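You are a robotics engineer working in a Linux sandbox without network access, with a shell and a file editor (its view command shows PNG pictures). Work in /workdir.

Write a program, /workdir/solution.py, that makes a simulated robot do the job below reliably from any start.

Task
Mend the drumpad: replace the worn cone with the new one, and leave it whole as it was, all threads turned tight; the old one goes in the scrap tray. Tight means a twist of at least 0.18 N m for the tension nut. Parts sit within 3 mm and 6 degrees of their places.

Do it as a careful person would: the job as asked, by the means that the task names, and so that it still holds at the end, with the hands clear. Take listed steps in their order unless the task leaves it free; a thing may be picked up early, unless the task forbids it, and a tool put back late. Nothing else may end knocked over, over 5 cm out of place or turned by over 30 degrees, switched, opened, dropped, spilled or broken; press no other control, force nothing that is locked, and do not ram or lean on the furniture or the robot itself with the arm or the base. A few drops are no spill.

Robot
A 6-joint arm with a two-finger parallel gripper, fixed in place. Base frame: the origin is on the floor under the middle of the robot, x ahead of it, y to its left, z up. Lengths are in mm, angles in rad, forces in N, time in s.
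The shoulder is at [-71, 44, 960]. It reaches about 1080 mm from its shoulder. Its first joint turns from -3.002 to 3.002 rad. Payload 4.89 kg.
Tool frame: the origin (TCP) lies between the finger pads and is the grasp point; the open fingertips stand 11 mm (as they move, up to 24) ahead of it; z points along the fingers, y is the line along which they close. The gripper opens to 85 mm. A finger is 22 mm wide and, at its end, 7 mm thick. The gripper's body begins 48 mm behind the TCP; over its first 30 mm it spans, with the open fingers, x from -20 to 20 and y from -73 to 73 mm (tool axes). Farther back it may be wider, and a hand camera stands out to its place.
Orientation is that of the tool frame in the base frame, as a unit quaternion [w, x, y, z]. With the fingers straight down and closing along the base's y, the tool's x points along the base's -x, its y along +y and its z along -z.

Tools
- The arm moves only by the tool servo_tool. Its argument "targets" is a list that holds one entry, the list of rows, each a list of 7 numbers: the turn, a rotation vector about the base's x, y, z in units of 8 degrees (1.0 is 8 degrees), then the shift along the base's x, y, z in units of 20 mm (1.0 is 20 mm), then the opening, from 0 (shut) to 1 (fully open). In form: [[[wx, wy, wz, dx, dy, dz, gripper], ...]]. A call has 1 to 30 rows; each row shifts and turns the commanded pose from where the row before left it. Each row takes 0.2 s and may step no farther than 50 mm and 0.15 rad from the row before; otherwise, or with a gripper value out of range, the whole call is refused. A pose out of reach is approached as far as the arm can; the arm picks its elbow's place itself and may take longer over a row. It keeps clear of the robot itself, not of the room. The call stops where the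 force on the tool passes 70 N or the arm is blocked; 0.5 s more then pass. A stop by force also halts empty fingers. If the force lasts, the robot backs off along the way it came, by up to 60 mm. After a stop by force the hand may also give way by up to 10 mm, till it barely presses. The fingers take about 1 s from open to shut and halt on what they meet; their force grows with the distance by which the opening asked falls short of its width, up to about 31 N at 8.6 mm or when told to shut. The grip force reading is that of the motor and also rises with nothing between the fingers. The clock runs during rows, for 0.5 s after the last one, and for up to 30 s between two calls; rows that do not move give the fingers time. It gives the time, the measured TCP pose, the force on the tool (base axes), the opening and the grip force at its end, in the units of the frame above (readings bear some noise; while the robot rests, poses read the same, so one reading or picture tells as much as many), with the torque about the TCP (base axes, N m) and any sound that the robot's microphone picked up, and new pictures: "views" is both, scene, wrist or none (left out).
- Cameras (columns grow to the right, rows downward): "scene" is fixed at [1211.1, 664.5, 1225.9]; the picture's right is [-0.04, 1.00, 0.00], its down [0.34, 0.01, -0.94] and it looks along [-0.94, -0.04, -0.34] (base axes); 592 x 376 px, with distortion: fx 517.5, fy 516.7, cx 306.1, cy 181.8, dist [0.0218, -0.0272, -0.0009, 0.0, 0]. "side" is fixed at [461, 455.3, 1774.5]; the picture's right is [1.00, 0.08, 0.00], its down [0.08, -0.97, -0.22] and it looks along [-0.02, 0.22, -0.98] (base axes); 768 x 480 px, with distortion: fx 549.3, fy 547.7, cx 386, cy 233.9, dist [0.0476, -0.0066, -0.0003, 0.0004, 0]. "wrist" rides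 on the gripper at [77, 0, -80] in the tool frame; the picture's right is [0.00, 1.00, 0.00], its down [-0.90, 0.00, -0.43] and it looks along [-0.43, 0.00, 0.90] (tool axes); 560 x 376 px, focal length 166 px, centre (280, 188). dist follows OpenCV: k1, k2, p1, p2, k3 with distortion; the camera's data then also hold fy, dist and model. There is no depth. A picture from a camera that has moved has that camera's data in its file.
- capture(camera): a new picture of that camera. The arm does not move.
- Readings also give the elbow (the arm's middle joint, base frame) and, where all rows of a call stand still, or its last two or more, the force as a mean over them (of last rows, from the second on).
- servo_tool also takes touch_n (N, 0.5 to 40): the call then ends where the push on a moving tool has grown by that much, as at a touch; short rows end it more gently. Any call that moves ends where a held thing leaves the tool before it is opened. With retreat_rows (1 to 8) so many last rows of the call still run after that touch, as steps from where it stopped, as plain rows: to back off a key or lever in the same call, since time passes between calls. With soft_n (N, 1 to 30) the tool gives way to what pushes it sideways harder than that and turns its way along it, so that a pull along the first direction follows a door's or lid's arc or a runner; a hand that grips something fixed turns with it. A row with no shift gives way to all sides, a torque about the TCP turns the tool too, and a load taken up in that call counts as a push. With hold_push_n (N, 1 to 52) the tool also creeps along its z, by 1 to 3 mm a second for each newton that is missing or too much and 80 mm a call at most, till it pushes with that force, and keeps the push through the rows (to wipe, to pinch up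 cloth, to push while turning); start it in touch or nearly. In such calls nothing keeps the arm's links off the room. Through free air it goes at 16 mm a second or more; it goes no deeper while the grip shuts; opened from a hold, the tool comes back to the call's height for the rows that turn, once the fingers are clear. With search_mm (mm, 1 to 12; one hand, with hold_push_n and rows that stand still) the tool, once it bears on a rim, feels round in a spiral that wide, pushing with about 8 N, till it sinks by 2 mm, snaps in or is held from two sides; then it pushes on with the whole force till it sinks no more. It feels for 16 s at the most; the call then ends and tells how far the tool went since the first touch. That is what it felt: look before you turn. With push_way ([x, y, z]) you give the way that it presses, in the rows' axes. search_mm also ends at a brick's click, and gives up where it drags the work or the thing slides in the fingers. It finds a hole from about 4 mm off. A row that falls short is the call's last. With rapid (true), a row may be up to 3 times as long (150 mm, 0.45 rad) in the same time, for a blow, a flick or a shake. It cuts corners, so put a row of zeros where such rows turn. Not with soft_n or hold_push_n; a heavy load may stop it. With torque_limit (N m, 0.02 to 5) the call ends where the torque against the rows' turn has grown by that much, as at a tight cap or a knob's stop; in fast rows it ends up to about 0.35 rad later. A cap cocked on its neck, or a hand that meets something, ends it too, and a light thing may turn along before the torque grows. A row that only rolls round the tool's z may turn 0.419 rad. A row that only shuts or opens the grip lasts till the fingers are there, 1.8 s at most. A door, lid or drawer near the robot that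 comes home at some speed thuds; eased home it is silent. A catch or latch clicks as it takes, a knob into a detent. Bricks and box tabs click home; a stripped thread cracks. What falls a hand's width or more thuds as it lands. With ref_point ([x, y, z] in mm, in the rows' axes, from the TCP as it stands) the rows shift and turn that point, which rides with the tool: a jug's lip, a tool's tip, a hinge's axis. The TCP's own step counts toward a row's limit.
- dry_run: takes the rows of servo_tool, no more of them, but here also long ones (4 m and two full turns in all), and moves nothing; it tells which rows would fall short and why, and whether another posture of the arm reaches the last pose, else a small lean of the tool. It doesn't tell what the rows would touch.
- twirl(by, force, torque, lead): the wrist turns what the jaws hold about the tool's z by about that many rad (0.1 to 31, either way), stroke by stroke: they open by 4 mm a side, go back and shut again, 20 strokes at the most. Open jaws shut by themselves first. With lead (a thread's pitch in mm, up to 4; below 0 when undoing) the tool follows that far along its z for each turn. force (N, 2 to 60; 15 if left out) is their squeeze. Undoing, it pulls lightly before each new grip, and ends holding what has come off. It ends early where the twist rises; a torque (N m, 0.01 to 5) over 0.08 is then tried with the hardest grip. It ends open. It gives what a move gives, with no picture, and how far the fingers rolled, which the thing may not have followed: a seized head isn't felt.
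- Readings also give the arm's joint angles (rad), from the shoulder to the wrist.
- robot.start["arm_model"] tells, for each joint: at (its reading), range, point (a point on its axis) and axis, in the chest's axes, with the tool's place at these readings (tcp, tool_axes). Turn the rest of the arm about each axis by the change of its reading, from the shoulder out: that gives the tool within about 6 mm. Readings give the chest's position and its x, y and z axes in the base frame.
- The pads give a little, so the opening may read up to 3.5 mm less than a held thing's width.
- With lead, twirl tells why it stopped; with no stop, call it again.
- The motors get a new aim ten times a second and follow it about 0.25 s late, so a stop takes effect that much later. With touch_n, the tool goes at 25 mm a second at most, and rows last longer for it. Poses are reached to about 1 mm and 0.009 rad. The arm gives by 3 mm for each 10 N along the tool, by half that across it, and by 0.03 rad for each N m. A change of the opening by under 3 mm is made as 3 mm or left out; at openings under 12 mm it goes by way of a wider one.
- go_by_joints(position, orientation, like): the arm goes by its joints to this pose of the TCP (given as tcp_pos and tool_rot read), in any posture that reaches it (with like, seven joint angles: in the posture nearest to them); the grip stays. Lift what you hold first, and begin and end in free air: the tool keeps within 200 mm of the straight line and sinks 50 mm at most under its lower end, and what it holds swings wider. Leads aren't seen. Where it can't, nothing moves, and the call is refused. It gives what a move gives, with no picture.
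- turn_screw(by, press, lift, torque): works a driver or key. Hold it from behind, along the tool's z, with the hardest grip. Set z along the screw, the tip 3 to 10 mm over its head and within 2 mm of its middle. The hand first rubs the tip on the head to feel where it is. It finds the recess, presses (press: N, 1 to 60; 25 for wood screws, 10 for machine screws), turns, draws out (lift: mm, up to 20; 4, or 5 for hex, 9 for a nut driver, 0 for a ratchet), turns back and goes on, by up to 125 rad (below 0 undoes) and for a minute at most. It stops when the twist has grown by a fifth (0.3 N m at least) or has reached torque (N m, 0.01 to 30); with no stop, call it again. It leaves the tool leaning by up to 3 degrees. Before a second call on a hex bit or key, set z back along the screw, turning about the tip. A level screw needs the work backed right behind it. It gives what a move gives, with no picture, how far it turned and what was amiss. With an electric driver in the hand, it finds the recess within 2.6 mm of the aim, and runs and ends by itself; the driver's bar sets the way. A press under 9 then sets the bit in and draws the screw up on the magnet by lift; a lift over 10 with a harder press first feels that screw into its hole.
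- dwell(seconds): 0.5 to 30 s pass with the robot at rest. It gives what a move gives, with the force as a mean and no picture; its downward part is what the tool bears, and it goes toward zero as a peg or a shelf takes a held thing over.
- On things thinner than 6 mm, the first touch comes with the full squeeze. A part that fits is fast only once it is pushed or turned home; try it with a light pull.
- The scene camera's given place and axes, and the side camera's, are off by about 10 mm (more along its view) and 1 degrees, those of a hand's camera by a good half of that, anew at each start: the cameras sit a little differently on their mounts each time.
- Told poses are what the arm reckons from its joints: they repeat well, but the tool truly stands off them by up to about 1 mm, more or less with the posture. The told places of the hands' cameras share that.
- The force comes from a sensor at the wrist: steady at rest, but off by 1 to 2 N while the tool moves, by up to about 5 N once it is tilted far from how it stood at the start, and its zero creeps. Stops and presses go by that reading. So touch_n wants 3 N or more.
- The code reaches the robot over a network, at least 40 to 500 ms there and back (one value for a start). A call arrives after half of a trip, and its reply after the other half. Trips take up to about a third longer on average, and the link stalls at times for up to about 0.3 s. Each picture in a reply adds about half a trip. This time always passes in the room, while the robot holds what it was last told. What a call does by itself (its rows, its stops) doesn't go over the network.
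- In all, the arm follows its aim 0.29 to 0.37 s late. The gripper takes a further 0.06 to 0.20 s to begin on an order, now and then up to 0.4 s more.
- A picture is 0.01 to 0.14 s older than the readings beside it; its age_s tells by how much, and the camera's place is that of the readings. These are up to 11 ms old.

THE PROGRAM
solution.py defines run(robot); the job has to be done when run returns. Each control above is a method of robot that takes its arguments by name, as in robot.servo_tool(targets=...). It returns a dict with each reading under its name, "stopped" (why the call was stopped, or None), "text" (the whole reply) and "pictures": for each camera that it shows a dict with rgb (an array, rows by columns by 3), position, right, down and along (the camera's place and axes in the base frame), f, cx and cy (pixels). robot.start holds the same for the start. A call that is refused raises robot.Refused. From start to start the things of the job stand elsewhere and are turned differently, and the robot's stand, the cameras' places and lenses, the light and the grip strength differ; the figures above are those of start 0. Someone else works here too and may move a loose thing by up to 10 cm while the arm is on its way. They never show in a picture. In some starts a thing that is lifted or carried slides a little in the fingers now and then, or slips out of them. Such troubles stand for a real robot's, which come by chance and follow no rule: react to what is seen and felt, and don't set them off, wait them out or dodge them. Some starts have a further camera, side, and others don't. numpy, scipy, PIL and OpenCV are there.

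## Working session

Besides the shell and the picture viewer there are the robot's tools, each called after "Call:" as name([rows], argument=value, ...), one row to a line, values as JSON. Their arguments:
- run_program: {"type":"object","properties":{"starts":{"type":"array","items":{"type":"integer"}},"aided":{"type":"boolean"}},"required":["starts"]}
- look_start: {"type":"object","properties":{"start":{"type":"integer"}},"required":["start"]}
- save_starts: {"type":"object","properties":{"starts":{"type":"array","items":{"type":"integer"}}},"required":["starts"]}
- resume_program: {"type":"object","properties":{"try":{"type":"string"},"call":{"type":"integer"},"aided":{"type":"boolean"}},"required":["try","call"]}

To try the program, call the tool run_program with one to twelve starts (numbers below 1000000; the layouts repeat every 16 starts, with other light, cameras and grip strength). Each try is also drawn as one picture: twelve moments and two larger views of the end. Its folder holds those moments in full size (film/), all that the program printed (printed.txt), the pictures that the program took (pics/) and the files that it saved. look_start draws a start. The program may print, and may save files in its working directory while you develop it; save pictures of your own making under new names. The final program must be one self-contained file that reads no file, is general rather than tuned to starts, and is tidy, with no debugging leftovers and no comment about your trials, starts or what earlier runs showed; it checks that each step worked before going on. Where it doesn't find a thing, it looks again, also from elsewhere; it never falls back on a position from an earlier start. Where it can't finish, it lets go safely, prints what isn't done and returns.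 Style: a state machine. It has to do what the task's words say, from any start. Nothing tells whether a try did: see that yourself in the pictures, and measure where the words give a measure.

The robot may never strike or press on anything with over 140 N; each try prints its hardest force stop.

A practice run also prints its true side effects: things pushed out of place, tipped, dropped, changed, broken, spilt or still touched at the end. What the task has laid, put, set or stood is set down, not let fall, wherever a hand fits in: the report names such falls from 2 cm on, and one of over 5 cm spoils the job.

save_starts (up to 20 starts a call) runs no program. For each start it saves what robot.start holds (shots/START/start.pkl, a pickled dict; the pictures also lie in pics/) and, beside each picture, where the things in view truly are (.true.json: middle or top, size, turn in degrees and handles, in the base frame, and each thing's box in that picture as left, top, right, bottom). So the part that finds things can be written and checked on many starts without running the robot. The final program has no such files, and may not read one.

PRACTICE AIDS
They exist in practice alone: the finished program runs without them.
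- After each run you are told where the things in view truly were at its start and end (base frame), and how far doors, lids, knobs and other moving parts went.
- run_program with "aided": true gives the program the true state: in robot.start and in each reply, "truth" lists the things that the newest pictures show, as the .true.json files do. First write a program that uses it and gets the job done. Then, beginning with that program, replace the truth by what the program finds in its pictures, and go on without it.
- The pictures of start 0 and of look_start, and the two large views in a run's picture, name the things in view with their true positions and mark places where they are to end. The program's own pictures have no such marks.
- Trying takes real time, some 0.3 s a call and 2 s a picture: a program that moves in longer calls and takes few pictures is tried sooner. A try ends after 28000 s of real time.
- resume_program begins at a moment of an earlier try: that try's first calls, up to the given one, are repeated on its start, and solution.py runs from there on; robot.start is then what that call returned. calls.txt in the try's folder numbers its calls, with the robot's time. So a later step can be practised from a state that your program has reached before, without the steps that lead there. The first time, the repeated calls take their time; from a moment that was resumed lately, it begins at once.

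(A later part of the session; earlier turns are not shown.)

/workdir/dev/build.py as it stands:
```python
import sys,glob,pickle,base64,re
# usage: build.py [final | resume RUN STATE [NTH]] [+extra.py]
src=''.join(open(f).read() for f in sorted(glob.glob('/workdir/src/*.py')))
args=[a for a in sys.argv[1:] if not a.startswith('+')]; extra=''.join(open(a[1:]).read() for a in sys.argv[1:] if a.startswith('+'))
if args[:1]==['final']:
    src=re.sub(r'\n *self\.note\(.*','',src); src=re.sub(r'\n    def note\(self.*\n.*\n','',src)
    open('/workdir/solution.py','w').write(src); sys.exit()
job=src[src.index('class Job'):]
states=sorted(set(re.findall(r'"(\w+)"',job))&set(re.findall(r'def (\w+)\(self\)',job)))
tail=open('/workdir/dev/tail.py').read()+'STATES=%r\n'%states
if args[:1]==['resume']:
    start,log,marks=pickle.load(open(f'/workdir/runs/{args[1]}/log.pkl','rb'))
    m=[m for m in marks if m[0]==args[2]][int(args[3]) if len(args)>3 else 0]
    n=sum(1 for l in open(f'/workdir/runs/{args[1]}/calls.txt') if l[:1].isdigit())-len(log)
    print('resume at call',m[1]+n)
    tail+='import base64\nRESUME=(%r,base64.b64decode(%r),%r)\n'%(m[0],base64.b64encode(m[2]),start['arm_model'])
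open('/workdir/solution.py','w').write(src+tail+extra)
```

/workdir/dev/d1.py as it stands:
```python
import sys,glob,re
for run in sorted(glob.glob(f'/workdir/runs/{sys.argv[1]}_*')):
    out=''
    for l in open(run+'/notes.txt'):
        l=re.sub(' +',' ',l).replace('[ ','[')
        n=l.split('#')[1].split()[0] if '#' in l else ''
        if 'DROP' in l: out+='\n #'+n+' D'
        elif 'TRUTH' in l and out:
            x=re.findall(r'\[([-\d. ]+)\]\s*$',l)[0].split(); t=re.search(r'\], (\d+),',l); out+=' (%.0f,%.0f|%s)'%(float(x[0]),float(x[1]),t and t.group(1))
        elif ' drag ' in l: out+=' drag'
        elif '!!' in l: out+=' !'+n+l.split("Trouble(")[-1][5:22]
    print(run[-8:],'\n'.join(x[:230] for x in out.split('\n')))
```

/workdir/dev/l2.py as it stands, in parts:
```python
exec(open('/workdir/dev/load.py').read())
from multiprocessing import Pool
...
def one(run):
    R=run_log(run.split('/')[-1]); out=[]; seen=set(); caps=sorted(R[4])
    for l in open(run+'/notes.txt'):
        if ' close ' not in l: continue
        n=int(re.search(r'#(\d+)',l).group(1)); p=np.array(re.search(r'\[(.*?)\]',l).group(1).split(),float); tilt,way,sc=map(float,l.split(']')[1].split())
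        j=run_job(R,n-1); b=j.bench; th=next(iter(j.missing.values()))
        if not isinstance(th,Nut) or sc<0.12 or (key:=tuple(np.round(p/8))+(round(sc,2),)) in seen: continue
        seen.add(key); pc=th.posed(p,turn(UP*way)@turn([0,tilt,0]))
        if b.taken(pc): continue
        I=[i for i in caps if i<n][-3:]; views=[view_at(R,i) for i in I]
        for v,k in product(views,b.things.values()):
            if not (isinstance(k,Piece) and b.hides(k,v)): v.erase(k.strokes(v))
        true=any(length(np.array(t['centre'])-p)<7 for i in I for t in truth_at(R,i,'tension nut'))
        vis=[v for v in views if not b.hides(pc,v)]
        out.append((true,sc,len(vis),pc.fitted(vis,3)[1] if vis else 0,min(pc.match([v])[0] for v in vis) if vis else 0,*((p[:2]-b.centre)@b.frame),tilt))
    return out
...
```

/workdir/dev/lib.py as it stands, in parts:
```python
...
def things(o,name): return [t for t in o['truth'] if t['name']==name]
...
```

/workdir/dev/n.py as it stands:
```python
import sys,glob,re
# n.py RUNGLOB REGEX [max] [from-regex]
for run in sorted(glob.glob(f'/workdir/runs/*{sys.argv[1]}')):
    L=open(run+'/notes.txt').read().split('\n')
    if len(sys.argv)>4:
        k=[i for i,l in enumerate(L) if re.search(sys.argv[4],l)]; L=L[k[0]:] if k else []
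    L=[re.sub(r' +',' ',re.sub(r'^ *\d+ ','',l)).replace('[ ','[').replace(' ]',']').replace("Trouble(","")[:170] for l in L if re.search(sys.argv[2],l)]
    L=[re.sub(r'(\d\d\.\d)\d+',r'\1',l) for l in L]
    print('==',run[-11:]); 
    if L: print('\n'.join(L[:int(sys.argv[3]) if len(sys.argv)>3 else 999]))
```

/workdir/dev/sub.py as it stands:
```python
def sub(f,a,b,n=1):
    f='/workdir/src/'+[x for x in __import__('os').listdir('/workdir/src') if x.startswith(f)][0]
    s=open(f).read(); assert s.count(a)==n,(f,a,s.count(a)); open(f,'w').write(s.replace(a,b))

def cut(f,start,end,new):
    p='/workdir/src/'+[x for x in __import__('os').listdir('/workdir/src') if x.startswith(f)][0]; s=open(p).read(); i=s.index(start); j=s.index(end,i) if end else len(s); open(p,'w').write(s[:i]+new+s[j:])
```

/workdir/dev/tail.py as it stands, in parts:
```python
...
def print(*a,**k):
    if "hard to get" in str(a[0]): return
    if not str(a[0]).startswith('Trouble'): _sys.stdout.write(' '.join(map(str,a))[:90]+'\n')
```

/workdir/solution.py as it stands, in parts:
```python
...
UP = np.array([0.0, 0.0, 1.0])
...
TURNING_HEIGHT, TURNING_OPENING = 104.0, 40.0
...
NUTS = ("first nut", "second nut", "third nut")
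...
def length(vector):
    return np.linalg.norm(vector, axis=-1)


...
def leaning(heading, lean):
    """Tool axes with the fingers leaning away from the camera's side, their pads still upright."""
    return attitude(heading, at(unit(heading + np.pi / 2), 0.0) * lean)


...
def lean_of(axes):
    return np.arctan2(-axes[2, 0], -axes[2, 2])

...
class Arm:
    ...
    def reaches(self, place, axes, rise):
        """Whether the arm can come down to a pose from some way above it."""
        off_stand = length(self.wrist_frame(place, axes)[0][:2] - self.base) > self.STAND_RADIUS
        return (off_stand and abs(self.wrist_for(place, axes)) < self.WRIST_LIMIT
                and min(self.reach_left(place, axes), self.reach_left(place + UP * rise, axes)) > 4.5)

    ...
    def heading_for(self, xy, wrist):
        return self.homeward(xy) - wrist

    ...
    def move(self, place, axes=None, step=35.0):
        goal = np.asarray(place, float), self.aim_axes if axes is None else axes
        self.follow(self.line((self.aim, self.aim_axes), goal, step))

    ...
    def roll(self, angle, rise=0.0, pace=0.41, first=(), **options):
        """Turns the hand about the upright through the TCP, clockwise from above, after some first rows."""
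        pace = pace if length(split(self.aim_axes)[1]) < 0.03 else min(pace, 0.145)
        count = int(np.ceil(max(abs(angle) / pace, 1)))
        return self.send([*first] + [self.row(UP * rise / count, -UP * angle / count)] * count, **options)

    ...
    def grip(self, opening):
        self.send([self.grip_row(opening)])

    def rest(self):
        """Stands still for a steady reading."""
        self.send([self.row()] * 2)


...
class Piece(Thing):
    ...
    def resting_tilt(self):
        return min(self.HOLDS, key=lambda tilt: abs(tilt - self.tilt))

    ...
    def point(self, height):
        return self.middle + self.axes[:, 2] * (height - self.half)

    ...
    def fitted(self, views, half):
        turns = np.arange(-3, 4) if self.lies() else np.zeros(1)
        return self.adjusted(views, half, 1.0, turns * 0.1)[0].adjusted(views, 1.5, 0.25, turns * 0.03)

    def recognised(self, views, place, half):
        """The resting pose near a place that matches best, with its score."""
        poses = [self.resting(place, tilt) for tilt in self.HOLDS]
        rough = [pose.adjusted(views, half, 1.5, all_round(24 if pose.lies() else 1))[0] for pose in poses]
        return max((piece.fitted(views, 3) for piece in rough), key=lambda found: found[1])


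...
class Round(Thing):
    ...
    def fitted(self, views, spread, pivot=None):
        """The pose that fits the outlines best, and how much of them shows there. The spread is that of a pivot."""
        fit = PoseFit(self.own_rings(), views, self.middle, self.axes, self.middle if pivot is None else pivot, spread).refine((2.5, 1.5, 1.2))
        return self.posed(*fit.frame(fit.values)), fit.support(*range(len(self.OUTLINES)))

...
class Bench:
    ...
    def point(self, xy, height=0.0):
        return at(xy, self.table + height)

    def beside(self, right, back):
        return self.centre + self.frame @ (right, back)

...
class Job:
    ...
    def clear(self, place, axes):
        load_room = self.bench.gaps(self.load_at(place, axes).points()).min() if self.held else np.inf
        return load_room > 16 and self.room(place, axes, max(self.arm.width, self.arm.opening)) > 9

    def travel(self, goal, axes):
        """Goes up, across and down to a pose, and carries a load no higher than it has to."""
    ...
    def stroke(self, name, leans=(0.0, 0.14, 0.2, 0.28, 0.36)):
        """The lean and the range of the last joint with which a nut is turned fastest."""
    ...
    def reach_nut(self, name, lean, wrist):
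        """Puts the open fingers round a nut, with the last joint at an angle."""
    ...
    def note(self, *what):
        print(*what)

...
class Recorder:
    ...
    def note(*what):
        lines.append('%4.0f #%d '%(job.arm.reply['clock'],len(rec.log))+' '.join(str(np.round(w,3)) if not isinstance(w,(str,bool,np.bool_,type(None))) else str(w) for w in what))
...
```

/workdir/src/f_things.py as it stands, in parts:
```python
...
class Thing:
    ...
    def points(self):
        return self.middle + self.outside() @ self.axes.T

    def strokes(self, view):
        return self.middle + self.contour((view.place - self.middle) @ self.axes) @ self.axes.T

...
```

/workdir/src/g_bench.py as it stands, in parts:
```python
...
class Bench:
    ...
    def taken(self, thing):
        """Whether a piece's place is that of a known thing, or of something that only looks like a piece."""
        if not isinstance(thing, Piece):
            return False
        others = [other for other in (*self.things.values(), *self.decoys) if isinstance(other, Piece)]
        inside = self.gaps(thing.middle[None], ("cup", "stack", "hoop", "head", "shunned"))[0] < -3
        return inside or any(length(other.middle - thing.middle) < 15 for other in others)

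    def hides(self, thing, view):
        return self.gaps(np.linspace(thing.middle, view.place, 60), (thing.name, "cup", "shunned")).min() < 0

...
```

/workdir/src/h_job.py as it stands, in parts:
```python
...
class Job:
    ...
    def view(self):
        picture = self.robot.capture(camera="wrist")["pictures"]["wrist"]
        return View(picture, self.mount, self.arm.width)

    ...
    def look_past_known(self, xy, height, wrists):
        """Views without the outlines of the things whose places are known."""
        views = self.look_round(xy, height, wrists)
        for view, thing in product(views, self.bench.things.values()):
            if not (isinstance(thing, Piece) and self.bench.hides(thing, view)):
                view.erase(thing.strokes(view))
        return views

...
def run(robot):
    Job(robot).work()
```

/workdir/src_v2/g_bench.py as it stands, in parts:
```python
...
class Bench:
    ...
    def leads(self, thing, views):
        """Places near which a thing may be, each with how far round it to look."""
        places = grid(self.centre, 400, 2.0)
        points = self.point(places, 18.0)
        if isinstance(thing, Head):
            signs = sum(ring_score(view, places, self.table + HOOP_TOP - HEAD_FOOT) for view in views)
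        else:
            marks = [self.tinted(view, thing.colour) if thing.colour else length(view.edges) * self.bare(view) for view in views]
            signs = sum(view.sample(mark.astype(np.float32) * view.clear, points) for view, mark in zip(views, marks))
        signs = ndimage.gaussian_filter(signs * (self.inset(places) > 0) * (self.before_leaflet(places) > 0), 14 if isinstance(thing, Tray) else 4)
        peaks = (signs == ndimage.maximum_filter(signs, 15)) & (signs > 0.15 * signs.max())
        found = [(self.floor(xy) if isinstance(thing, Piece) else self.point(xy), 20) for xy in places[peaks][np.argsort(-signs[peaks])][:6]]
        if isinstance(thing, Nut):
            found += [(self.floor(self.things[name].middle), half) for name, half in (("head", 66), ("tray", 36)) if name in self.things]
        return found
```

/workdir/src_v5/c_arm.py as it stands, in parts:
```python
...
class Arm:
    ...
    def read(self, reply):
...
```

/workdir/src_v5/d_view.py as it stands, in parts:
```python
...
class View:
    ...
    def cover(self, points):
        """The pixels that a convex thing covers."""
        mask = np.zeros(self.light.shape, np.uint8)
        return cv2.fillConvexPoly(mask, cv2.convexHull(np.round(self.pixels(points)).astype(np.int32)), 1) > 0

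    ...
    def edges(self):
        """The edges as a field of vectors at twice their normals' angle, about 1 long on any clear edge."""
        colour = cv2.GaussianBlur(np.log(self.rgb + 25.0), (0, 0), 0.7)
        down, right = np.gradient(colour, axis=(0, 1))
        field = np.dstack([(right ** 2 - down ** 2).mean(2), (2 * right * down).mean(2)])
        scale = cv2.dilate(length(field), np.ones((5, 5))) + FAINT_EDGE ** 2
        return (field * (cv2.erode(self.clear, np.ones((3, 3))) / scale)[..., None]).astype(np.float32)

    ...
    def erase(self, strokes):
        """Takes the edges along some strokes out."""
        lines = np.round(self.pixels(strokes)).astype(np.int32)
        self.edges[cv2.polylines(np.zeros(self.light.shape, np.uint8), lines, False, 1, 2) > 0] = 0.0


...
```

```bash
cd /workdir && cat > /tmp/e.py <<'EOF'
import sys; sys.path.insert(0,'/workdir/dev')
from sub import *
sub('h','''            if not (isinstance(thing, Piece) and self.bench.hides(thing, view)):
                view.erase(thing.strokes(view))
''','''            if isinstance(thing, Nut):
                view.edges[view.cover(thing.points())] = 0.0
            if not (isinstance(thing, Cone) and self.bench.hides(thing, view)):
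                view.erase(thing.strokes(view))
''')
EOF
python /tmp/e.py; python - <<'EOF'
s=open('/workdir/dev/l2.py').read()
s=s.replace("            if not (isinstance(k,Piece) and b.hides(k,v)): v.erase(k.strokes(v))","            if isinstance(k,Nut): v.edges[v.cover(k.points())]=0\n            if not (isinstance(k,Cone) and b.hides(k,v)): v.erase(k.strokes(v))").replace("        if b.taken(pc): continue\n","").replace("        vis=[","        if b.taken(pc):\n            if true: print('taken but true',run[-12:],n,round(sc,2))\n            continue\n        vis=[")
s+="    x=o[(o[:,0]==0)&(o[:,3]>0.186)&(o[:,2]>1)]; print(x[:,1:])\n"
open('/workdir/dev/l2.py','w').write(s)
EOF
python dev/l2.py | cut -c1-150 | tail -42
```

```text
taken but true 023_start156 742 0.22
taken but true 026_start168 1658 0.21
taken but true 026_start168 2123 0.21
views 3 true 1 163 old [0.17 0.24 0.36 0.44 0.48] new [0.17 0.24 0.36 0.44 0.48]
views 3 true 0 369 old [0.12 0.12 0.14 0.17 0.25] new [0.11 0.12 0.14 0.17 0.25]
views 2 true 1 26 old [0.13 0.17 0.29 0.34 0.42] new [0.18 0.23 0.33 0.45 0.47]
views 2 true 0 38 old [0.12 0.13 0.14 0.16 0.18] new [0.08 0.11 0.17 0.22 0.32]
views 1 true 1 1 old [0.29 0.29 0.29 0.29 0.29] new [0.29 0.29 0.29 0.29 0.29]
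views 1 true 0 7 old [0.12 0.12 0.14 0.14 0.14] new [0.09 0.1  0.12 0.16 0.18]
views 0 true 0 9 old [0.12 0.12 0.13 0.14 0.17] new [0. 0. 0. 0. 0.]
[[   0.14    2.      0.19    0.14  -21.35  -91.33    1.33]
 [   0.2     3.      0.2     0.09 -206.28   26.1     1.33]
 [   0.14    2.      0.21    0.12  132.83  -49.8     3.14]
 [   0.19    3.      0.19    0.16 -138.39  131.1     1.33]
 [   0.2     3.      0.2     0.15 -137.39  131.35    1.33]
 [   0.14    2.      0.19    0.04  133.3   -51.86    3.14]
 [   0.2     3.      0.2     0.15 -234.37  112.25    1.33]
 [   0.16    2.      0.22    0.16  132.3   -51.11    3.14]
 [   0.17    2.      0.32    0.1  -119.45   61.61    1.33]
 [   0.19    3.      0.19    0.11 -218.23  111.36    1.33]
 [   0.14    2.      0.2     0.12  131.64  -51.54    3.14]
 [   0.15    2.      0.19    0.12  -20.57  -91.18    1.57]
 [   0.15    2.      0.2     0.16  131.71  -50.06    3.14]
 [   0.21    3.      0.21    0.14  125.57   62.63    3.14]
 [   0.19    3.      0.19    0.08  123.81   61.57    3.14]
 [   0.24    3.      0.24    0.14  124.8    60.28    3.14]
 [   0.2     3.      0.19    0.11  125.05   61.39    3.14]
 [   0.25    3.      0.25    0.17 -103.92   69.3     3.14]
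 [   0.18    2.      0.21    0.16  -66.98  -75.73    3.14]
 [   0.19    3.      0.19    0.13  110.14   53.71    3.14]
 [   0.22    3.      0.22    0.13 -103.57   68.24    3.14]
 [   0.19    3.      0.19    0.11 -103.54   70.34    3.14]
 [   0.24    3.      0.24    0.15 -104.27   68.24    3.14]
 [   0.2     3.      0.2     0.19  -57.98  150.24    3.14]
 [   0.2     3.      0.21    0.16  -84.13   95.52    3.14]
 [   0.15    2.      0.21    0.19  -84.3    96.05    3.14]
 [   0.16    2.      0.24    0.19   86.11   36.16    1.33]
 [   0.14    2.      0.22    0.18  -56.56  -78.94    1.57]
 [   0.17    2.      0.22    0.18  -81.83   96.06    3.14]
 [   0.14    2.      0.19    0.11   81.84   46.4     1.33]
 [   0.19    3.      0.19    0.07   -1.06  152.2     1.33]
 [   0.19    3.      0.19    0.12  -81.29   94.82    3.14]]
```

```bash
cd /workdir && python - <<'EOF'
import numpy as np
np.set_printoptions(precision=2,suppress=True,linewidth=200)
o=np.load('/tmp/l2.npy'); o=o[o[:,2]>1]
for t in (0,1.33,1.571,3.142):
    x=o[abs(o[:,7]-t)<0.05]; print(t,'true',np.sort(x[x[:,0]==1,3])[:12],(x[:,0]==1).sum(),'false',np.sort(x[x[:,0]==0,3])[-6:])
EOF
```

```text
0 true [0.24 0.35 0.36 0.43] 4 false [0.15 0.16 0.16 0.16 0.17 0.17]
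1.33 true [0.17 0.19 0.21 0.21 0.22 0.22 0.22 0.22 0.22 0.23 0.23 0.23] 146 false [0.19 0.2  0.2  0.2  0.24 0.32]
1.571 true [0.18 0.19 0.2  0.2  0.23 0.24 0.24 0.26 0.26 0.29 0.29 0.3 ] 17 false [0.17 0.17 0.18 0.18 0.19 0.22]
3.142 true [0.29 0.29 0.3  0.32 0.33 0.35 0.37 0.39 0.39 0.39 0.39 0.4 ] 22 false [0.22 0.22 0.22 0.24 0.24 0.25]
```

```bash
cd /workdir && cat > /tmp/e.py <<'EOF'
import sys; sys.path.insert(0,'/workdir/dev')
from sub import *
sub('f','''        """The resting pose near a place that matches best, with its score."""''','''        """The resting pose near a place that matches best, with its score. Upside down, a nut is much like another's round shadow."""''')
sub('f','''        return max((piece.fitted(views, 3) for piece in rough), key=lambda found: found[1])''','''        piece, score = max((piece.fitted(views, 3) for piece in rough), key=lambda found: found[1])
        return piece, score * (0.8 if piece.resting_tilt() == np.pi else 1.0)''')
EOF
python /tmp/e.py; cat > dev/x_drop3.py <<'EOF'

def HOOK(job):
    rng=np.random.default_rng(int(abs(job.arm.place.sum())*100)+13)
    arm=job.arm; left={"worn cone":2,"new cone":2}
    def truth(name):
        for n,k,o in job.robot.log[::-1]:
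            if n=='capture': return [(t['centre'],t['tilt'],t['yaw']) for t in o['truth'] if t['name']==name and (t['centre'][2]<836 or name!='tension nut')]
    f0=job.found
    def found(t):
        u=truth(t.name if 'nut' not in t.name else 'tension nut') or [None]
        if u[0] is not None: u=sorted(u,key=lambda x:length(np.array(x[0])-t.middle))
        job.note('   TRUTH',str(u[0]),(t.middle[:2]-job.bench.centre)@job.bench.frame); return f0(t)
    job.found=found
    def wrap_(f):
        def g():
            b=job.bench
            if not left.get(job.held.name): return f()
            left[job.held.name]-=1
            goal=b.things['tray'].middle[:2] if job.held.name=='worn cone' else b.beside(-150,60)
            for k in range(3000):
                xy=b.centre+(goal-b.centre)*rng.uniform(0.05,0.9)+rng.normal(size=2)*10
                ax=leaning(arm.heading_for(xy,rng.uniform(-2.6,2.6)),lean_of(arm.axes))
                p=b.point(xy,rng.uniform(90,115))-ax@job.grasp[0]
                if arm.reaches(p,ax,60) and job.clear(p,ax): break
            job.travel(p,ax)
            job.note('DROP',job.held.name,(xy-b.centre)@b.frame,p[2]-b.table); arm.grip(50.)
            return "recover"
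        return g
    job.scrap_cone,job.seat_cone=wrap_(job.scrap_cone),wrap_(job.seat_cone)
    w0=job.withdraw
    def withdraw():
        for name in NUTS[::-1]:
            lean,low,high=job.stroke(name); job.reach_nut(name,lean,high-0.1); arm.rest(); idle=arm.twist; arm.grip(0.0); out=[]
            for k in range(10):
                arm.roll(-0.04,pace=0.04); out.append(arm.twist-idle)
            job.note('BREAKAWAY',name,np.round(out,2)); arm.grip(TURNING_OPENING); arm.move(arm.aim+UP*22)
        return w0()
    job.withdraw=withdraw
EOF
python dev/build.py +dev/x_drop3.py && python -c "import ast;ast.parse(open('solution.py').read())" && echo ok
```

```text
ok
```

Call:
run_program(starts=[170,171,172,173,174,175], aided=true)

```text
start 170: the program ran to its end; ended at 1784 s after 774 calls; force stops 0; side effects: none; picture: runs/027_start170/film.png
truly, at the start (base frame, mm): new cone middle [483.0, 805.0, 758.0], turned 89.0 degrees; mesh head middle [330.0, 823.0, 800.0], turned 45.0 degrees; drum hoop middle [322.0, 831.0, 806.0], turned 45.0 degrees; tension nut middle [259.0, 894.0, 817.0], turned 45.0 degrees; tension nut middle [304.0, 726.0, 817.0], turned 45.0 degrees; tension nut middle [426.0, 849.0, 817.0], turned 45.0 degrees; scrap tray top [266.0, 615.0, 744.0], turned 26.0 degrees
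truly, at the end (base frame, mm): new cone middle [286.0, 825.0, 769.0], turned 59.0 degrees; mesh head middle [549.0, 853.0, 748.0], turned 60.0 degrees; drum hoop middle [540.0, 860.0, 754.0], turned 60.0 degrees; tension nut middle [189.0, 803.0, 757.0], turned -61.0 degrees; tension nut middle [229.0, 713.0, 757.0], turned 176.0 degrees; tension nut middle [359.0, 674.0, 757.0], turned 165.0 degrees; worn cone middle [249.0, 627.0, 761.0], turned 28.0 degrees; scrap tray top [266.0, 615.0, 744.0], turned 26.0 degrees; scrap tray middle [266.0, 615.0, 755.0], turned 26.0 degrees; leaflet middle [185.0, 1013.0, 873.0], turned 44.0 degrees
Not done: new cone: put aside; new cone: seat cone; stack: fit part; third nut: start nut;

start 171: the program ran to its end; ended at 2779 s after 1363 calls; force stops 0; side effects: none; picture: runs/027_start171/film.png
truly, at the start (base frame, mm): new cone middle [183.0, 721.0, 758.0], turned -37.0 degrees; mesh head middle [294.0, 717.0, 800.0], turned 45.0 degrees; drum hoop middle [286.0, 725.0, 806.0], turned 45.0 degrees; tension nut middle [223.0, 788.0, 817.0], turned 45.0 degrees; tension nut middle [268.0, 620.0, 817.0], turned 45.0 degrees; tension nut middle [391.0, 743.0, 817.0], turned 45.0 degrees; scrap tray top [182.0, 571.0, 744.0], turned -146.0 degrees; scrap tray middle [182.0, 571.0, 755.0], turned -146.0 degrees; leaflet middle [58.0, 836.0, 873.0], turned 46.0 degrees
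truly, at the end (base frame, mm): new cone middle [183.0, 721.0, 758.0], turned -37.0 degrees; mesh head middle [414.0, 867.0, 748.0], turned 105.0 degrees; drum hoop middle [402.0, 865.0, 754.0], turned 105.0 degrees; tension nut middle [134.0, 667.0, 757.0], turned 172.0 degrees; tension nut middle [303.0, 567.0, 757.0], turned 75.0 degrees; tension nut middle [444.0, 708.0, 757.0], turned 136.0 degrees; worn cone middle [321.0, 669.0, 769.0], turned 153.0 degrees; scrap tray top [182.0, 571.0, 744.0], turned -146.0 degrees; scrap tray middle [182.0, 571.0, 755.0], turned -146.0 degrees; leaflet middle [58.0, 836.0, 873.0], turned 46.0 degrees
The worn cone is nowhere to be seen.
The worn cone is nowhere to be seen.
The worn cone is nowhere to be seen.
The worn cone is nowhere to be seen.
The worn cone is nowhere to be seen.
The worn cone is nowhere to be seen.
The worn cone is nowhere to be seen.
The worn cone is nowhere to be seen.
Not done: worn cone: put aside; worn cone: scrap cone; new cone: seat cone; stack: fit par

start 172: the program ran to its end; ended at 2142 s after 1066 calls; force stops 1, the hardest at 72 N; side effects: none; picture: runs/027_start172/film.png
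truly, at the start (base frame, mm): new cone middle [175.0, 701.0, 758.0], turned 121.0 degrees; mesh head middle [365.0, 788.0, 800.0], turned 45.0 degrees; drum hoop middle [357.0, 796.0, 806.0], turned 45.0 degrees; tension nut middle [294.0, 858.0, 817.0], turned 45.0 degrees; tension nut middle [339.0, 691.0, 817.0], turned 45.0 degrees; tension nut middle [461.0, 814.0, 817.0], turned 45.0 degrees; scrap tray top [296.0, 611.0, 744.0], turned -36.0 degrees; scrap tray middle [296.0, 611.0, 755.0], turned -36.0 degrees
truly, at the end (base frame, mm): new cone middle [175.0, 701.0, 758.0], turned 121.0 degrees; mesh head middle [585.0, 828.0, 748.0], turned 45.0 degrees; drum hoop middle [577.0, 837.0, 754.0], turned 45.0 degrees; tension nut middle [224.0, 808.0, 757.0], turned 138.0 degrees; tension nut middle [245.0, 718.0, 757.0], turned -175.0 degrees; tension nut middle [415.0, 638.0, 757.0], turned 102.0 degrees; worn cone middle [390.0, 740.0, 766.0], turned -46.0 degrees; scrap tray top [296.0, 611.0, 744.0], turned -36.0 degrees; scrap tray middle [296.0, 611.0, 755.0], turned -36.0 degrees
The worn cone is nowhere to be seen.
The worn cone is nowhere to be seen.
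Not done: worn cone: put aside; worn cone: scrap cone; new cone: seat cone; stack: fit par

start 173: the program ran to its end; ended at 3460 s after 1673 calls; force stops 1, the hardest at 74 N; side effects: none; picture: runs/027_start173/film.png
truly, at the start (base frame, mm): new cone middle [428.0, 538.0, 758.0], turned 43.0 degrees; mesh head middle [400.0, 682.0, 800.0], turned 45.0 degrees; drum hoop middle [392.0, 690.0, 806.0], turned 45.0 degrees; tension nut middle [330.0, 752.0, 817.0], turned 45.0 degrees; tension nut middle [374.0, 585.0, 817.0], turned 45.0 degrees; tension nut middle [497.0, 708.0, 817.0], turned 45.0 degrees; scrap tray top [267.0, 567.0, 744.0], turned 63.0 degrees; leaflet middle [185.0, 784.0, 873.0], turned 45.0 degrees; scrap tray middle [267.0, 567.0, 755.0], turned 63.0 degrees
truly, at the end (base frame, mm): new cone middle [354.0, 692.0, 770.0], turned -136.0 degrees; mesh head middle [541.0, 822.0, 748.0], turned 89.0 degrees; drum hoop middle [530.0, 824.0, 754.0], turned 89.0 degrees; tension nut middle [269.0, 672.0, 757.0], turned 113.0 degrees; tension nut middle [360.0, 512.0, 757.0], turned 171.0 degrees; tension nut middle [550.0, 672.0, 757.0], turned 148.0 degrees; worn cone middle [264.0, 550.0, 762.0], turned 136.0 degrees; scrap tray top [256.0, 534.0, 744.0], turned 70.0 degrees; scrap tray middle [256.0, 534.0, 755.0], turned 70.0 degrees; leaflet middle [185.0, 784.0, 873.0], turned 45.0 degrees
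The new cone is nowhere to be seen.
The new cone is nowhere to be seen.
The new cone is nowhere to be seen.
The new cone is nowhere to be seen.
The new cone is nowhere to be seen.
The new cone is nowhere to be seen.
The new cone is nowhere to be seen.
The new cone is nowhere to be seen.
Not done: new cone: put aside; new cone: seat cone; stack: fit part; third nut: start nut;

start 174: the program ran to its end; ended at 1444 s after 549 calls; force stops 0; side effects: none; picture: runs/027_start174/film.png
truly, at the start (base frame, mm): new cone middle [320.0, -908.0, 758.0], turned 7.0 degrees; mesh head middle [349.0, -765.0, 800.0], turned -90.0 degrees; drum hoop middle [361.0, -765.0, 806.0], turned -90.0 degrees; tension nut middle [449.0, -765.0, 817.0], turned -90.0 degrees; tension nut middle [299.0, -678.0, 817.0], turned -90.0 degrees; tension nut middle [299.0, -851.0, 817.0], turned -90.0 degrees; scrap tray top [323.0, -595.0, 744.0], turned -104.0 degrees; scrap tray middle [323.0, -595.0, 755.0], turned -104.0 degrees
truly, at the end (base frame, mm): new cone middle [349.0, -765.0, 779.0], turned -20.0 degrees; mesh head middle [349.0, -764.0, 800.0], turned -90.0 degrees; drum hoop middle [361.0, -765.0, 806.0], turned -90.0 degrees; tension nut middle [449.0, -765.0, 818.0], turned -128.0 degrees; tension nut middle [299.0, -678.0, 818.0], turned 91.0 degrees; tension nut middle [299.0, -851.0, 818.0], turned 111.0 degrees; worn cone middle [334.0, -610.0, 758.0], turned 85.0 degrees; scrap tray top [323.0, -595.0, 744.0], turned -104.0 degrees; scrap tray middle [323.0, -595.0, 755.0], turned -104.0 degrees; leaflet middle [590.0, -710.0, 873.0], turned -86.0 degrees
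The drumpad is mended.

start 175: the program ran to its end; ended at 2741 s after 1134 calls; force stops 0; side effects: none; picture: runs/027_start175/film.png
truly, at the start (base frame, mm): new cone middle [700.0, 441.0, 758.0], turned -36.0 degrees; mesh head middle [765.0, 349.0, 800.0], turned 0.0 degrees; drum hoop middle [765.0, 360.0, 806.0], turned 0.0 degrees; tension nut middle [765.0, 449.0, 817.0], turned 0.0 degrees; tension nut middle [679.0, 299.0, 817.0], turned 0.0 degrees; tension nut middle [852.0, 299.0, 817.0], turned 0.0 degrees; scrap tray top [630.0, 249.0, 744.0], turned -66.0 degrees; scrap tray middle [630.0, 249.0, 755.0], turned -66.0 degrees
truly, at the end (base frame, mm): new cone middle [723.0, 374.0, 769.0], turned -64.0 degrees; mesh head middle [965.0, 348.0, 748.0], turned 45.0 degrees; drum hoop middle [958.0, 357.0, 754.0], turned 45.0 degrees; tension nut middle [845.0, 458.0, 757.0], turned -14.0 degrees; tension nut middle [615.0, 358.0, 757.0], turned 139.0 degrees; tension nut middle [854.0, 228.0, 757.0], turned 88.0 degrees; worn cone middle [631.0, 277.0, 762.0], turned -126.0 degrees; scrap tray top [630.0, 249.0, 744.0], turned -66.0 degrees; scrap tray middle [630.0, 249.0, 755.0], turned -66.0 degrees; leaflet middle [687.0, 619.0, 873.0], turned 2.0 degrees
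The new cone is nowhere to be seen.
The new cone is nowhere to be seen.
The new cone is nowhere to be seen.
The new cone is nowhere to be seen.
The new cone is nowhere to be seen.
The new cone is nowhere to be seen.
The new cone is nowhere to be seen.
The new cone is nowhere to be seen.
The new cone is nowhere to be seen.
The new cone is nowhere to be seen.
The new cone is nowhere to be seen.
The new cone is nowhere to be seen.
Not done: new cone: put aside; new cone: seat cone; stack: fit part; third nut: start nut;
```

```bash
cd /workdir && python dev/d1.py 027; python dev/n.py '027_*' 'BREAK' 3
```

```text
start170 
 #207 D (0,-0|90) !224grip on the worn  (-195,-82|90)
 #252 D (-104,-9|126) drag (-112,-4|125) (-201,56|0)
 #334 D (-26,42|90) drag (-35,32|90) drag (-33,31|90) drag (-34,31|90) drag (-35,31|90) drag (-37,31|90) drag (-37,31|90) drag (-37,31|90) drag (-37,30|90) drag (-37,30|90) drag (-38,31|90) drag (-38,31|90) !516hand has no room  (
start171 
 #161 D (-0,-1|90) !183fingers met somet (0,-0|113) !212grip on the worn  (-27,-37|113) !252fingers met somet (-27,-37|113) !295fingers met somet (-27,-37|113) !334fingers met somet (-27,-37|113) !375fingers met somet (-27,-36|113
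start172 
 #156 D (2,2|15) !178grip on the worn  (1,0|15) !261fingers met somet (1,0|15) !280fingers met somet (-0,-0|14) !300grip on the worn  (-49,-23|14) drag (-49,-23|13) drag (-48,-24|13) drag (-44,-32|13) drag (-48,-26|13) drag (-27,-
start173 
 #155 D (-122,56|125) drag (-121,57|126) drag (-124,52|125) drag (-133,49|125) drag (-143,51|125) drag (-1,-4|125) !265grip on the worn  (-150,60|125) (-206,-2|None)
 #340 D (-190,3|0)
 #360 D (-14,56|125) drag (-26,45|125) drag (-26,44|125) drag (14,46|90) drag !530fingers don't fee (-25,26|90) drag (-24,27|90) drag (-23,27|90) drag (-24,27|90) !806hand has no room  (-24,26|90) !919hand has no room  (-24,26|90)
start174 
 #157 D (-2,-1|82)
 #179 D (-155,-15|125)
 #205 D (-135,39|125) drag (-124,42|125) !242fingers met somet (-124,41|125) (-212,-137|0)
 #302 D (-143,52|0)
start175 
 #152 D (-134,-71|0)
 #176 D (-0,-1|90) !195fingers met somet (-1,-4|90) !225grip on the new c (0,-1|90) !291grip on the new c (0,-1|90) !351grip on the new c (-39,16|90) drag (-0,-4|90) !480grip on the new c (0,-1|90) !550grip on the new c (0,-1|90) 
== 27_start170
== 27_start171
== 27_start172
== 27_start173
== 27_start174
#509 BREAKAWAY third nut [0.31 0.35 0.24 0.27 0.18 0.14 0.15 0.09 0.09 0.03]
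#527 BREAKAWAY second nut [0.19 0.2 0.14 0.1 0.06 0.05 0.03 0.01 0.01 0.03]
#545 BREAKAWAY first nut [0.16 0.11 0.06 0.06 0.05 0.04 0.03 0.04 0.02 0.04]
== 27_start175
```

```bash
cd /workdir && python dev/n.py 027_start174 'twist|seated|> (start|undo)_nut' 30; python - <<'EOF'
import pickle,glob,numpy as np,re
run=glob.glob('/workdir/runs/027_start174')[0]; s,log,m=pickle.load(open(run+'/log.pkl','rb'))
L=open(run+'/notes.txt').read()
a=[int(x) for x in re.findall(r'#(\d+) seated',L)][-1]
for i in list(range(a-1,a+9))+[None]+list(range(530,540)):
    if i is None: print(); continue
    n,k,o=log[i]
    if 'clock' in o: print(i+1,'q6 %.3f'%o['joint angles'][-1],'T',o['wrist_torque'],'F',o['wrist_force'],o['width'],o['finger_force'],o['tcp_pos'],(o['stopped'] or '')[:30])
EOF
```

```text
== 27_start174
#20 > undo_nut first nut
#50 > undo_nut second nut
#85 > undo_nut third nut
#360 > start_nut third nut
#393 seated -0.012 0.17
#398 twist -0.735 -0.25
#399 twist -0.695 -0.28
#409 > start_nut second nut
#436 seated 0.002 0.09
#442 twist -0.799 -0.13
#443 twist -0.665 -0.22
#444 twist -0.609 -0.31
#453 > start_nut first nut
#481 seated -0.005 0.06
#486 twist -0.759 -0.24
#487 twist -0.716 -0.28
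481 q6 -0.588 T [0.02, 0.09, -0.06] F [0.4, 2.3, 0.2] 24.8 38.9 [448.7, -764.5, 843.0] stopped in row 10: the torque 
482 q6 -0.951 T [0.07, 0.11, -0.02] F [0.8, -0.6, -0.9] 39.9 0.0 [449.6, -765.4, 844.2] 
483 q6 -0.895 T [0.07, 0.17, -0.05] F [1.1, -0.7, -0.9] 39.9 0.1 [448.7, -764.5, 844.2] 
484 q6 -0.895 T [0.08, 0.13, -0.06] F [0.8, -0.8, -0.7] 39.9 0.0 [448.8, -764.5, 844.2] 
485 q6 -0.897 T [0.19, 0.14, -0.06] F [1.1, -1.6, -0.8] 26.1 38.4 [448.8, -764.6, 844.3] 
486 q6 -0.759 T [0.19, 0.08, 0.18] F [0.6, -1.2, -0.7] 26.1 38.9 [448.8, -764.5, 844.3] 
487 q6 -0.716 T [0.08, 0.02, 0.22] F [0.4, -1.4, -1.0] 26.1 38.4 [448.8, -764.5, 844.2] 
488 q6 -0.705 T [0.09, 0.13, -0.02] F [0.8, -0.7, -0.6] 40.9 0.2 [448.8, -764.5, 844.2] 
489 q6 -0.705 T [0.05, 0.13, -0.04] F [0.7, -0.6, -1.0] 40.9 0.0 [448.9, -764.5, 866.6] 
490 q6 -1.573 T [0.1, 0.09, -0.01] F [0.5, -0.8, -0.8] 85.1 0.0 [326.9, -603.3, 979.9] 

531 q6 2.747 T [0.04, 0.06, -0.02] F [0.4, -0.5, -0.1] 40.3 0.0 [448.3, -764.6, 874.1] 
532 q6 2.747 T [0.05, 0.11, 0.0] F [0.7, -0.5, -0.4] 40.3 0.2 [448.7, -764.6, 864.2] 
533 q6 2.747 T [0.03, 0.12, 0.0] F [0.8, -0.3, -0.6] 40.3 0.0 [448.5, -764.4, 843.7] 
534 q6 2.747 T [0.03, 0.12, 0.0] F [0.8, -0.4, -0.5] 40.3 0.0 [448.5, -764.5, 843.8] 
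535 q6 2.747 T [0.12, -0.08, 0.02] F [2.3, 0.3, -0.4] 25.7 39.2 [448.8, -764.2, 843.9] 
536 q6 2.716 T [-0.02, 0.14, -0.16] F [1.4, -0.2, -0.8] 25.7 39.2 [448.8, -764.3, 843.8] 
537 q6 2.672 T [0.08, 0.23, -0.11] F [1.0, -0.7, -0.7] 25.1 38.7 [448.7, -764.3, 843.8] 
538 q6 2.637 T [0.08, -0.01, -0.06] F [0.7, -0.5, -0.9] 25.1 39.1 [448.7, -764.3, 843.8] 
539 q6 2.594 T [0.09, 0.14, -0.06] F [1.1, 0.9, 0.5] 25.1 38.7 [448.7, -764.3, 843.7] 
540 q6 2.557 T [0.08, 0.17, -0.05] F [0.5, -1.1, -0.8] 25.1 38.7 [448.7, -764.3, 843.7] 
```

```bash
cd /workdir; ls; wc -l src/*.py; ls runs | tail -30
```

```text
dev
overview.py
pics
runs
shots
solution.py
src
src_v2
src_v3
src_v4
src_v5
start0
v
    42 src/a_head.py
    53 src/b_geom.py
   174 src/c_arm.py
   130 src/d_view.py
   157 src/e_drum.py
   307 src/f_things.py
   209 src/g_bench.py
   921 src/h_job.py
  1993 total
023_start158
023_start159
023_start160
023_start161
023_start162
023_start163
024_start157
024_start158
024_start159
024_start161
024_start164
024_start165
025_start158
025_start159
025_start161
025_start165
025_start166
025_start167
026_start158
026_start161
026_start165
026_start166
026_start168
026_start169
027_start170
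027_start171
027_start172
027_start173
027_start174
027_start175
```

```bash
cd /workdir; cat src/a_head.py src/b_*.py
```

```text
"""Mends a mesh drumpad: takes it apart, swaps the worn cone for the new one and builds it up again.

Lengths are in mm and angles in rad. Heights of the parts count from the table top, with the drum whole.
"""
from contextlib import suppress
from copy import copy
from functools import cached_property
from itertools import product

import cv2
import numpy as np
from scipy import ndimage
from scipy.optimize import least_squares
from scipy.spatial.distance import cdist
from scipy.spatial.transform import Rotation

UP = np.array([0.0, 0.0, 1.0])
TAU = 2 * np.pi
THIRDS = np.arange(3) * TAU / 3

PADS = np.array([0.0, 0.0, 18.0])
CAMERA_PLACE = np.array([77.0, 0.0, -80.0])
CAMERA_AXES = np.array([[0.0, 1.0, 0.0], [-0.903, 0.0, -0.43], [-0.43, 0.0, 0.903]]).T

USUAL_TABLE = 740.0
SHELL_RADIUS, SHELL_TOP, SHELL_FLOOR, CUP_FLOOR, CUP_TOP = 76.0, 59.0, 3.0, 21.0, 31.0
HEAD_FOOT, MESH_HEIGHT, SPOT_RADIUS, RIM_BORE, RIM_RADIUS, RIM_TOP = 52.0, 59.6, 13.0, 77.0, 81.3, 69.0
HOOP_FOOT, HOOP_TOP, HOOP_BORE, HOOP_RADIUS = 56.0, 76.0, 82.0, 87.0
EAR_TOP, EAR_RADIUS, HOLE_RADIUS = 60.0, 9.4, 3.7
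STUD_CIRCLE, STUD_TOP, THREAD_LENGTH, PITCH = 100.0, 76.0, 6.0, 1.0
NUT_RADIUS, NUT_LENGTH, NUT_TOP = 12.8, 35.0, 95.0
TRAY_HALF, TRAY_TOP, TRAY_FLOOR = 50.0, 30.0, 4.0
LEAFLET_LEAN, LEAFLET_TOP = 0.505, 270.0

CARRY_HEIGHT, TRAVEL_HEIGHT, SEARCH_HEIGHT, SAFE_HEIGHT = 80.0, 150.0, 240.0, 340.0
TURNING_HEIGHT, TURNING_OPENING = 104.0, 40.0
PINCH_HEIGHT, PINCH_OPENING = 84.2, 30.0
TIGHT, POOR_GRIP = 0.27, -25.0
FAINT_EDGE = 0.022
MOST_TROUBLES, MOST_ROLLS, MOST_STEPS = 16, 12, 400

NUTS = ("first nut", "second nut", "third nut")

# ---------------------------------------------------------------- geometry

def wrap(angle, period=TAU):
    return (angle + period / 2) % period - period / 2


def unit(angle):
    """The level unit vector (or vectors) of a bearing."""
    return np.stack([np.cos(angle), np.sin(angle)], -1)


def bearing(vector):
    return np.arctan2(vector[..., 1], vector[..., 0])


def length(vector):
    return np.linalg.norm(vector, axis=-1)


def at(xy, z):
    """Points in space from level places and heights."""
    xy = np.asarray(xy, float)[..., :2]
    return np.concatenate([xy, np.broadcast_to(z, xy.shape[:-1])[..., None]], -1)


def turn(vector):
    return Rotation.from_rotvec(vector).as_matrix()


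def turn_between(start, end):
    return Rotation.from_matrix(end @ start.T).as_rotvec()


def attitude(heading, tilt=(0.0, 0.0, 0.0)):
    """Tool axes with the fingers down and the camera toward a heading, then tilted by a rotation vector."""
    return turn(tilt) @ turn(UP * heading) @ np.diag([1.0, -1.0, -1.0])


def leaning(heading, lean):
    """Tool axes with the fingers leaning away from the camera's side, their pads still upright."""
    return attitude(heading, at(unit(heading + np.pi / 2), 0.0) * lean)


def split(axes):
    """The heading and the tilt of tool axes."""
    normal = np.cross(-UP, axes[:, 2])
    tilt = normal * np.arctan2(length(normal), -axes[2, 2]) / max(length(normal), 1e-9)
    return bearing((turn(-tilt) @ axes)[:, 0]), tilt


def lean_of(axes):
    return np.arctan2(-axes[2, 0], -axes[2, 2])
```

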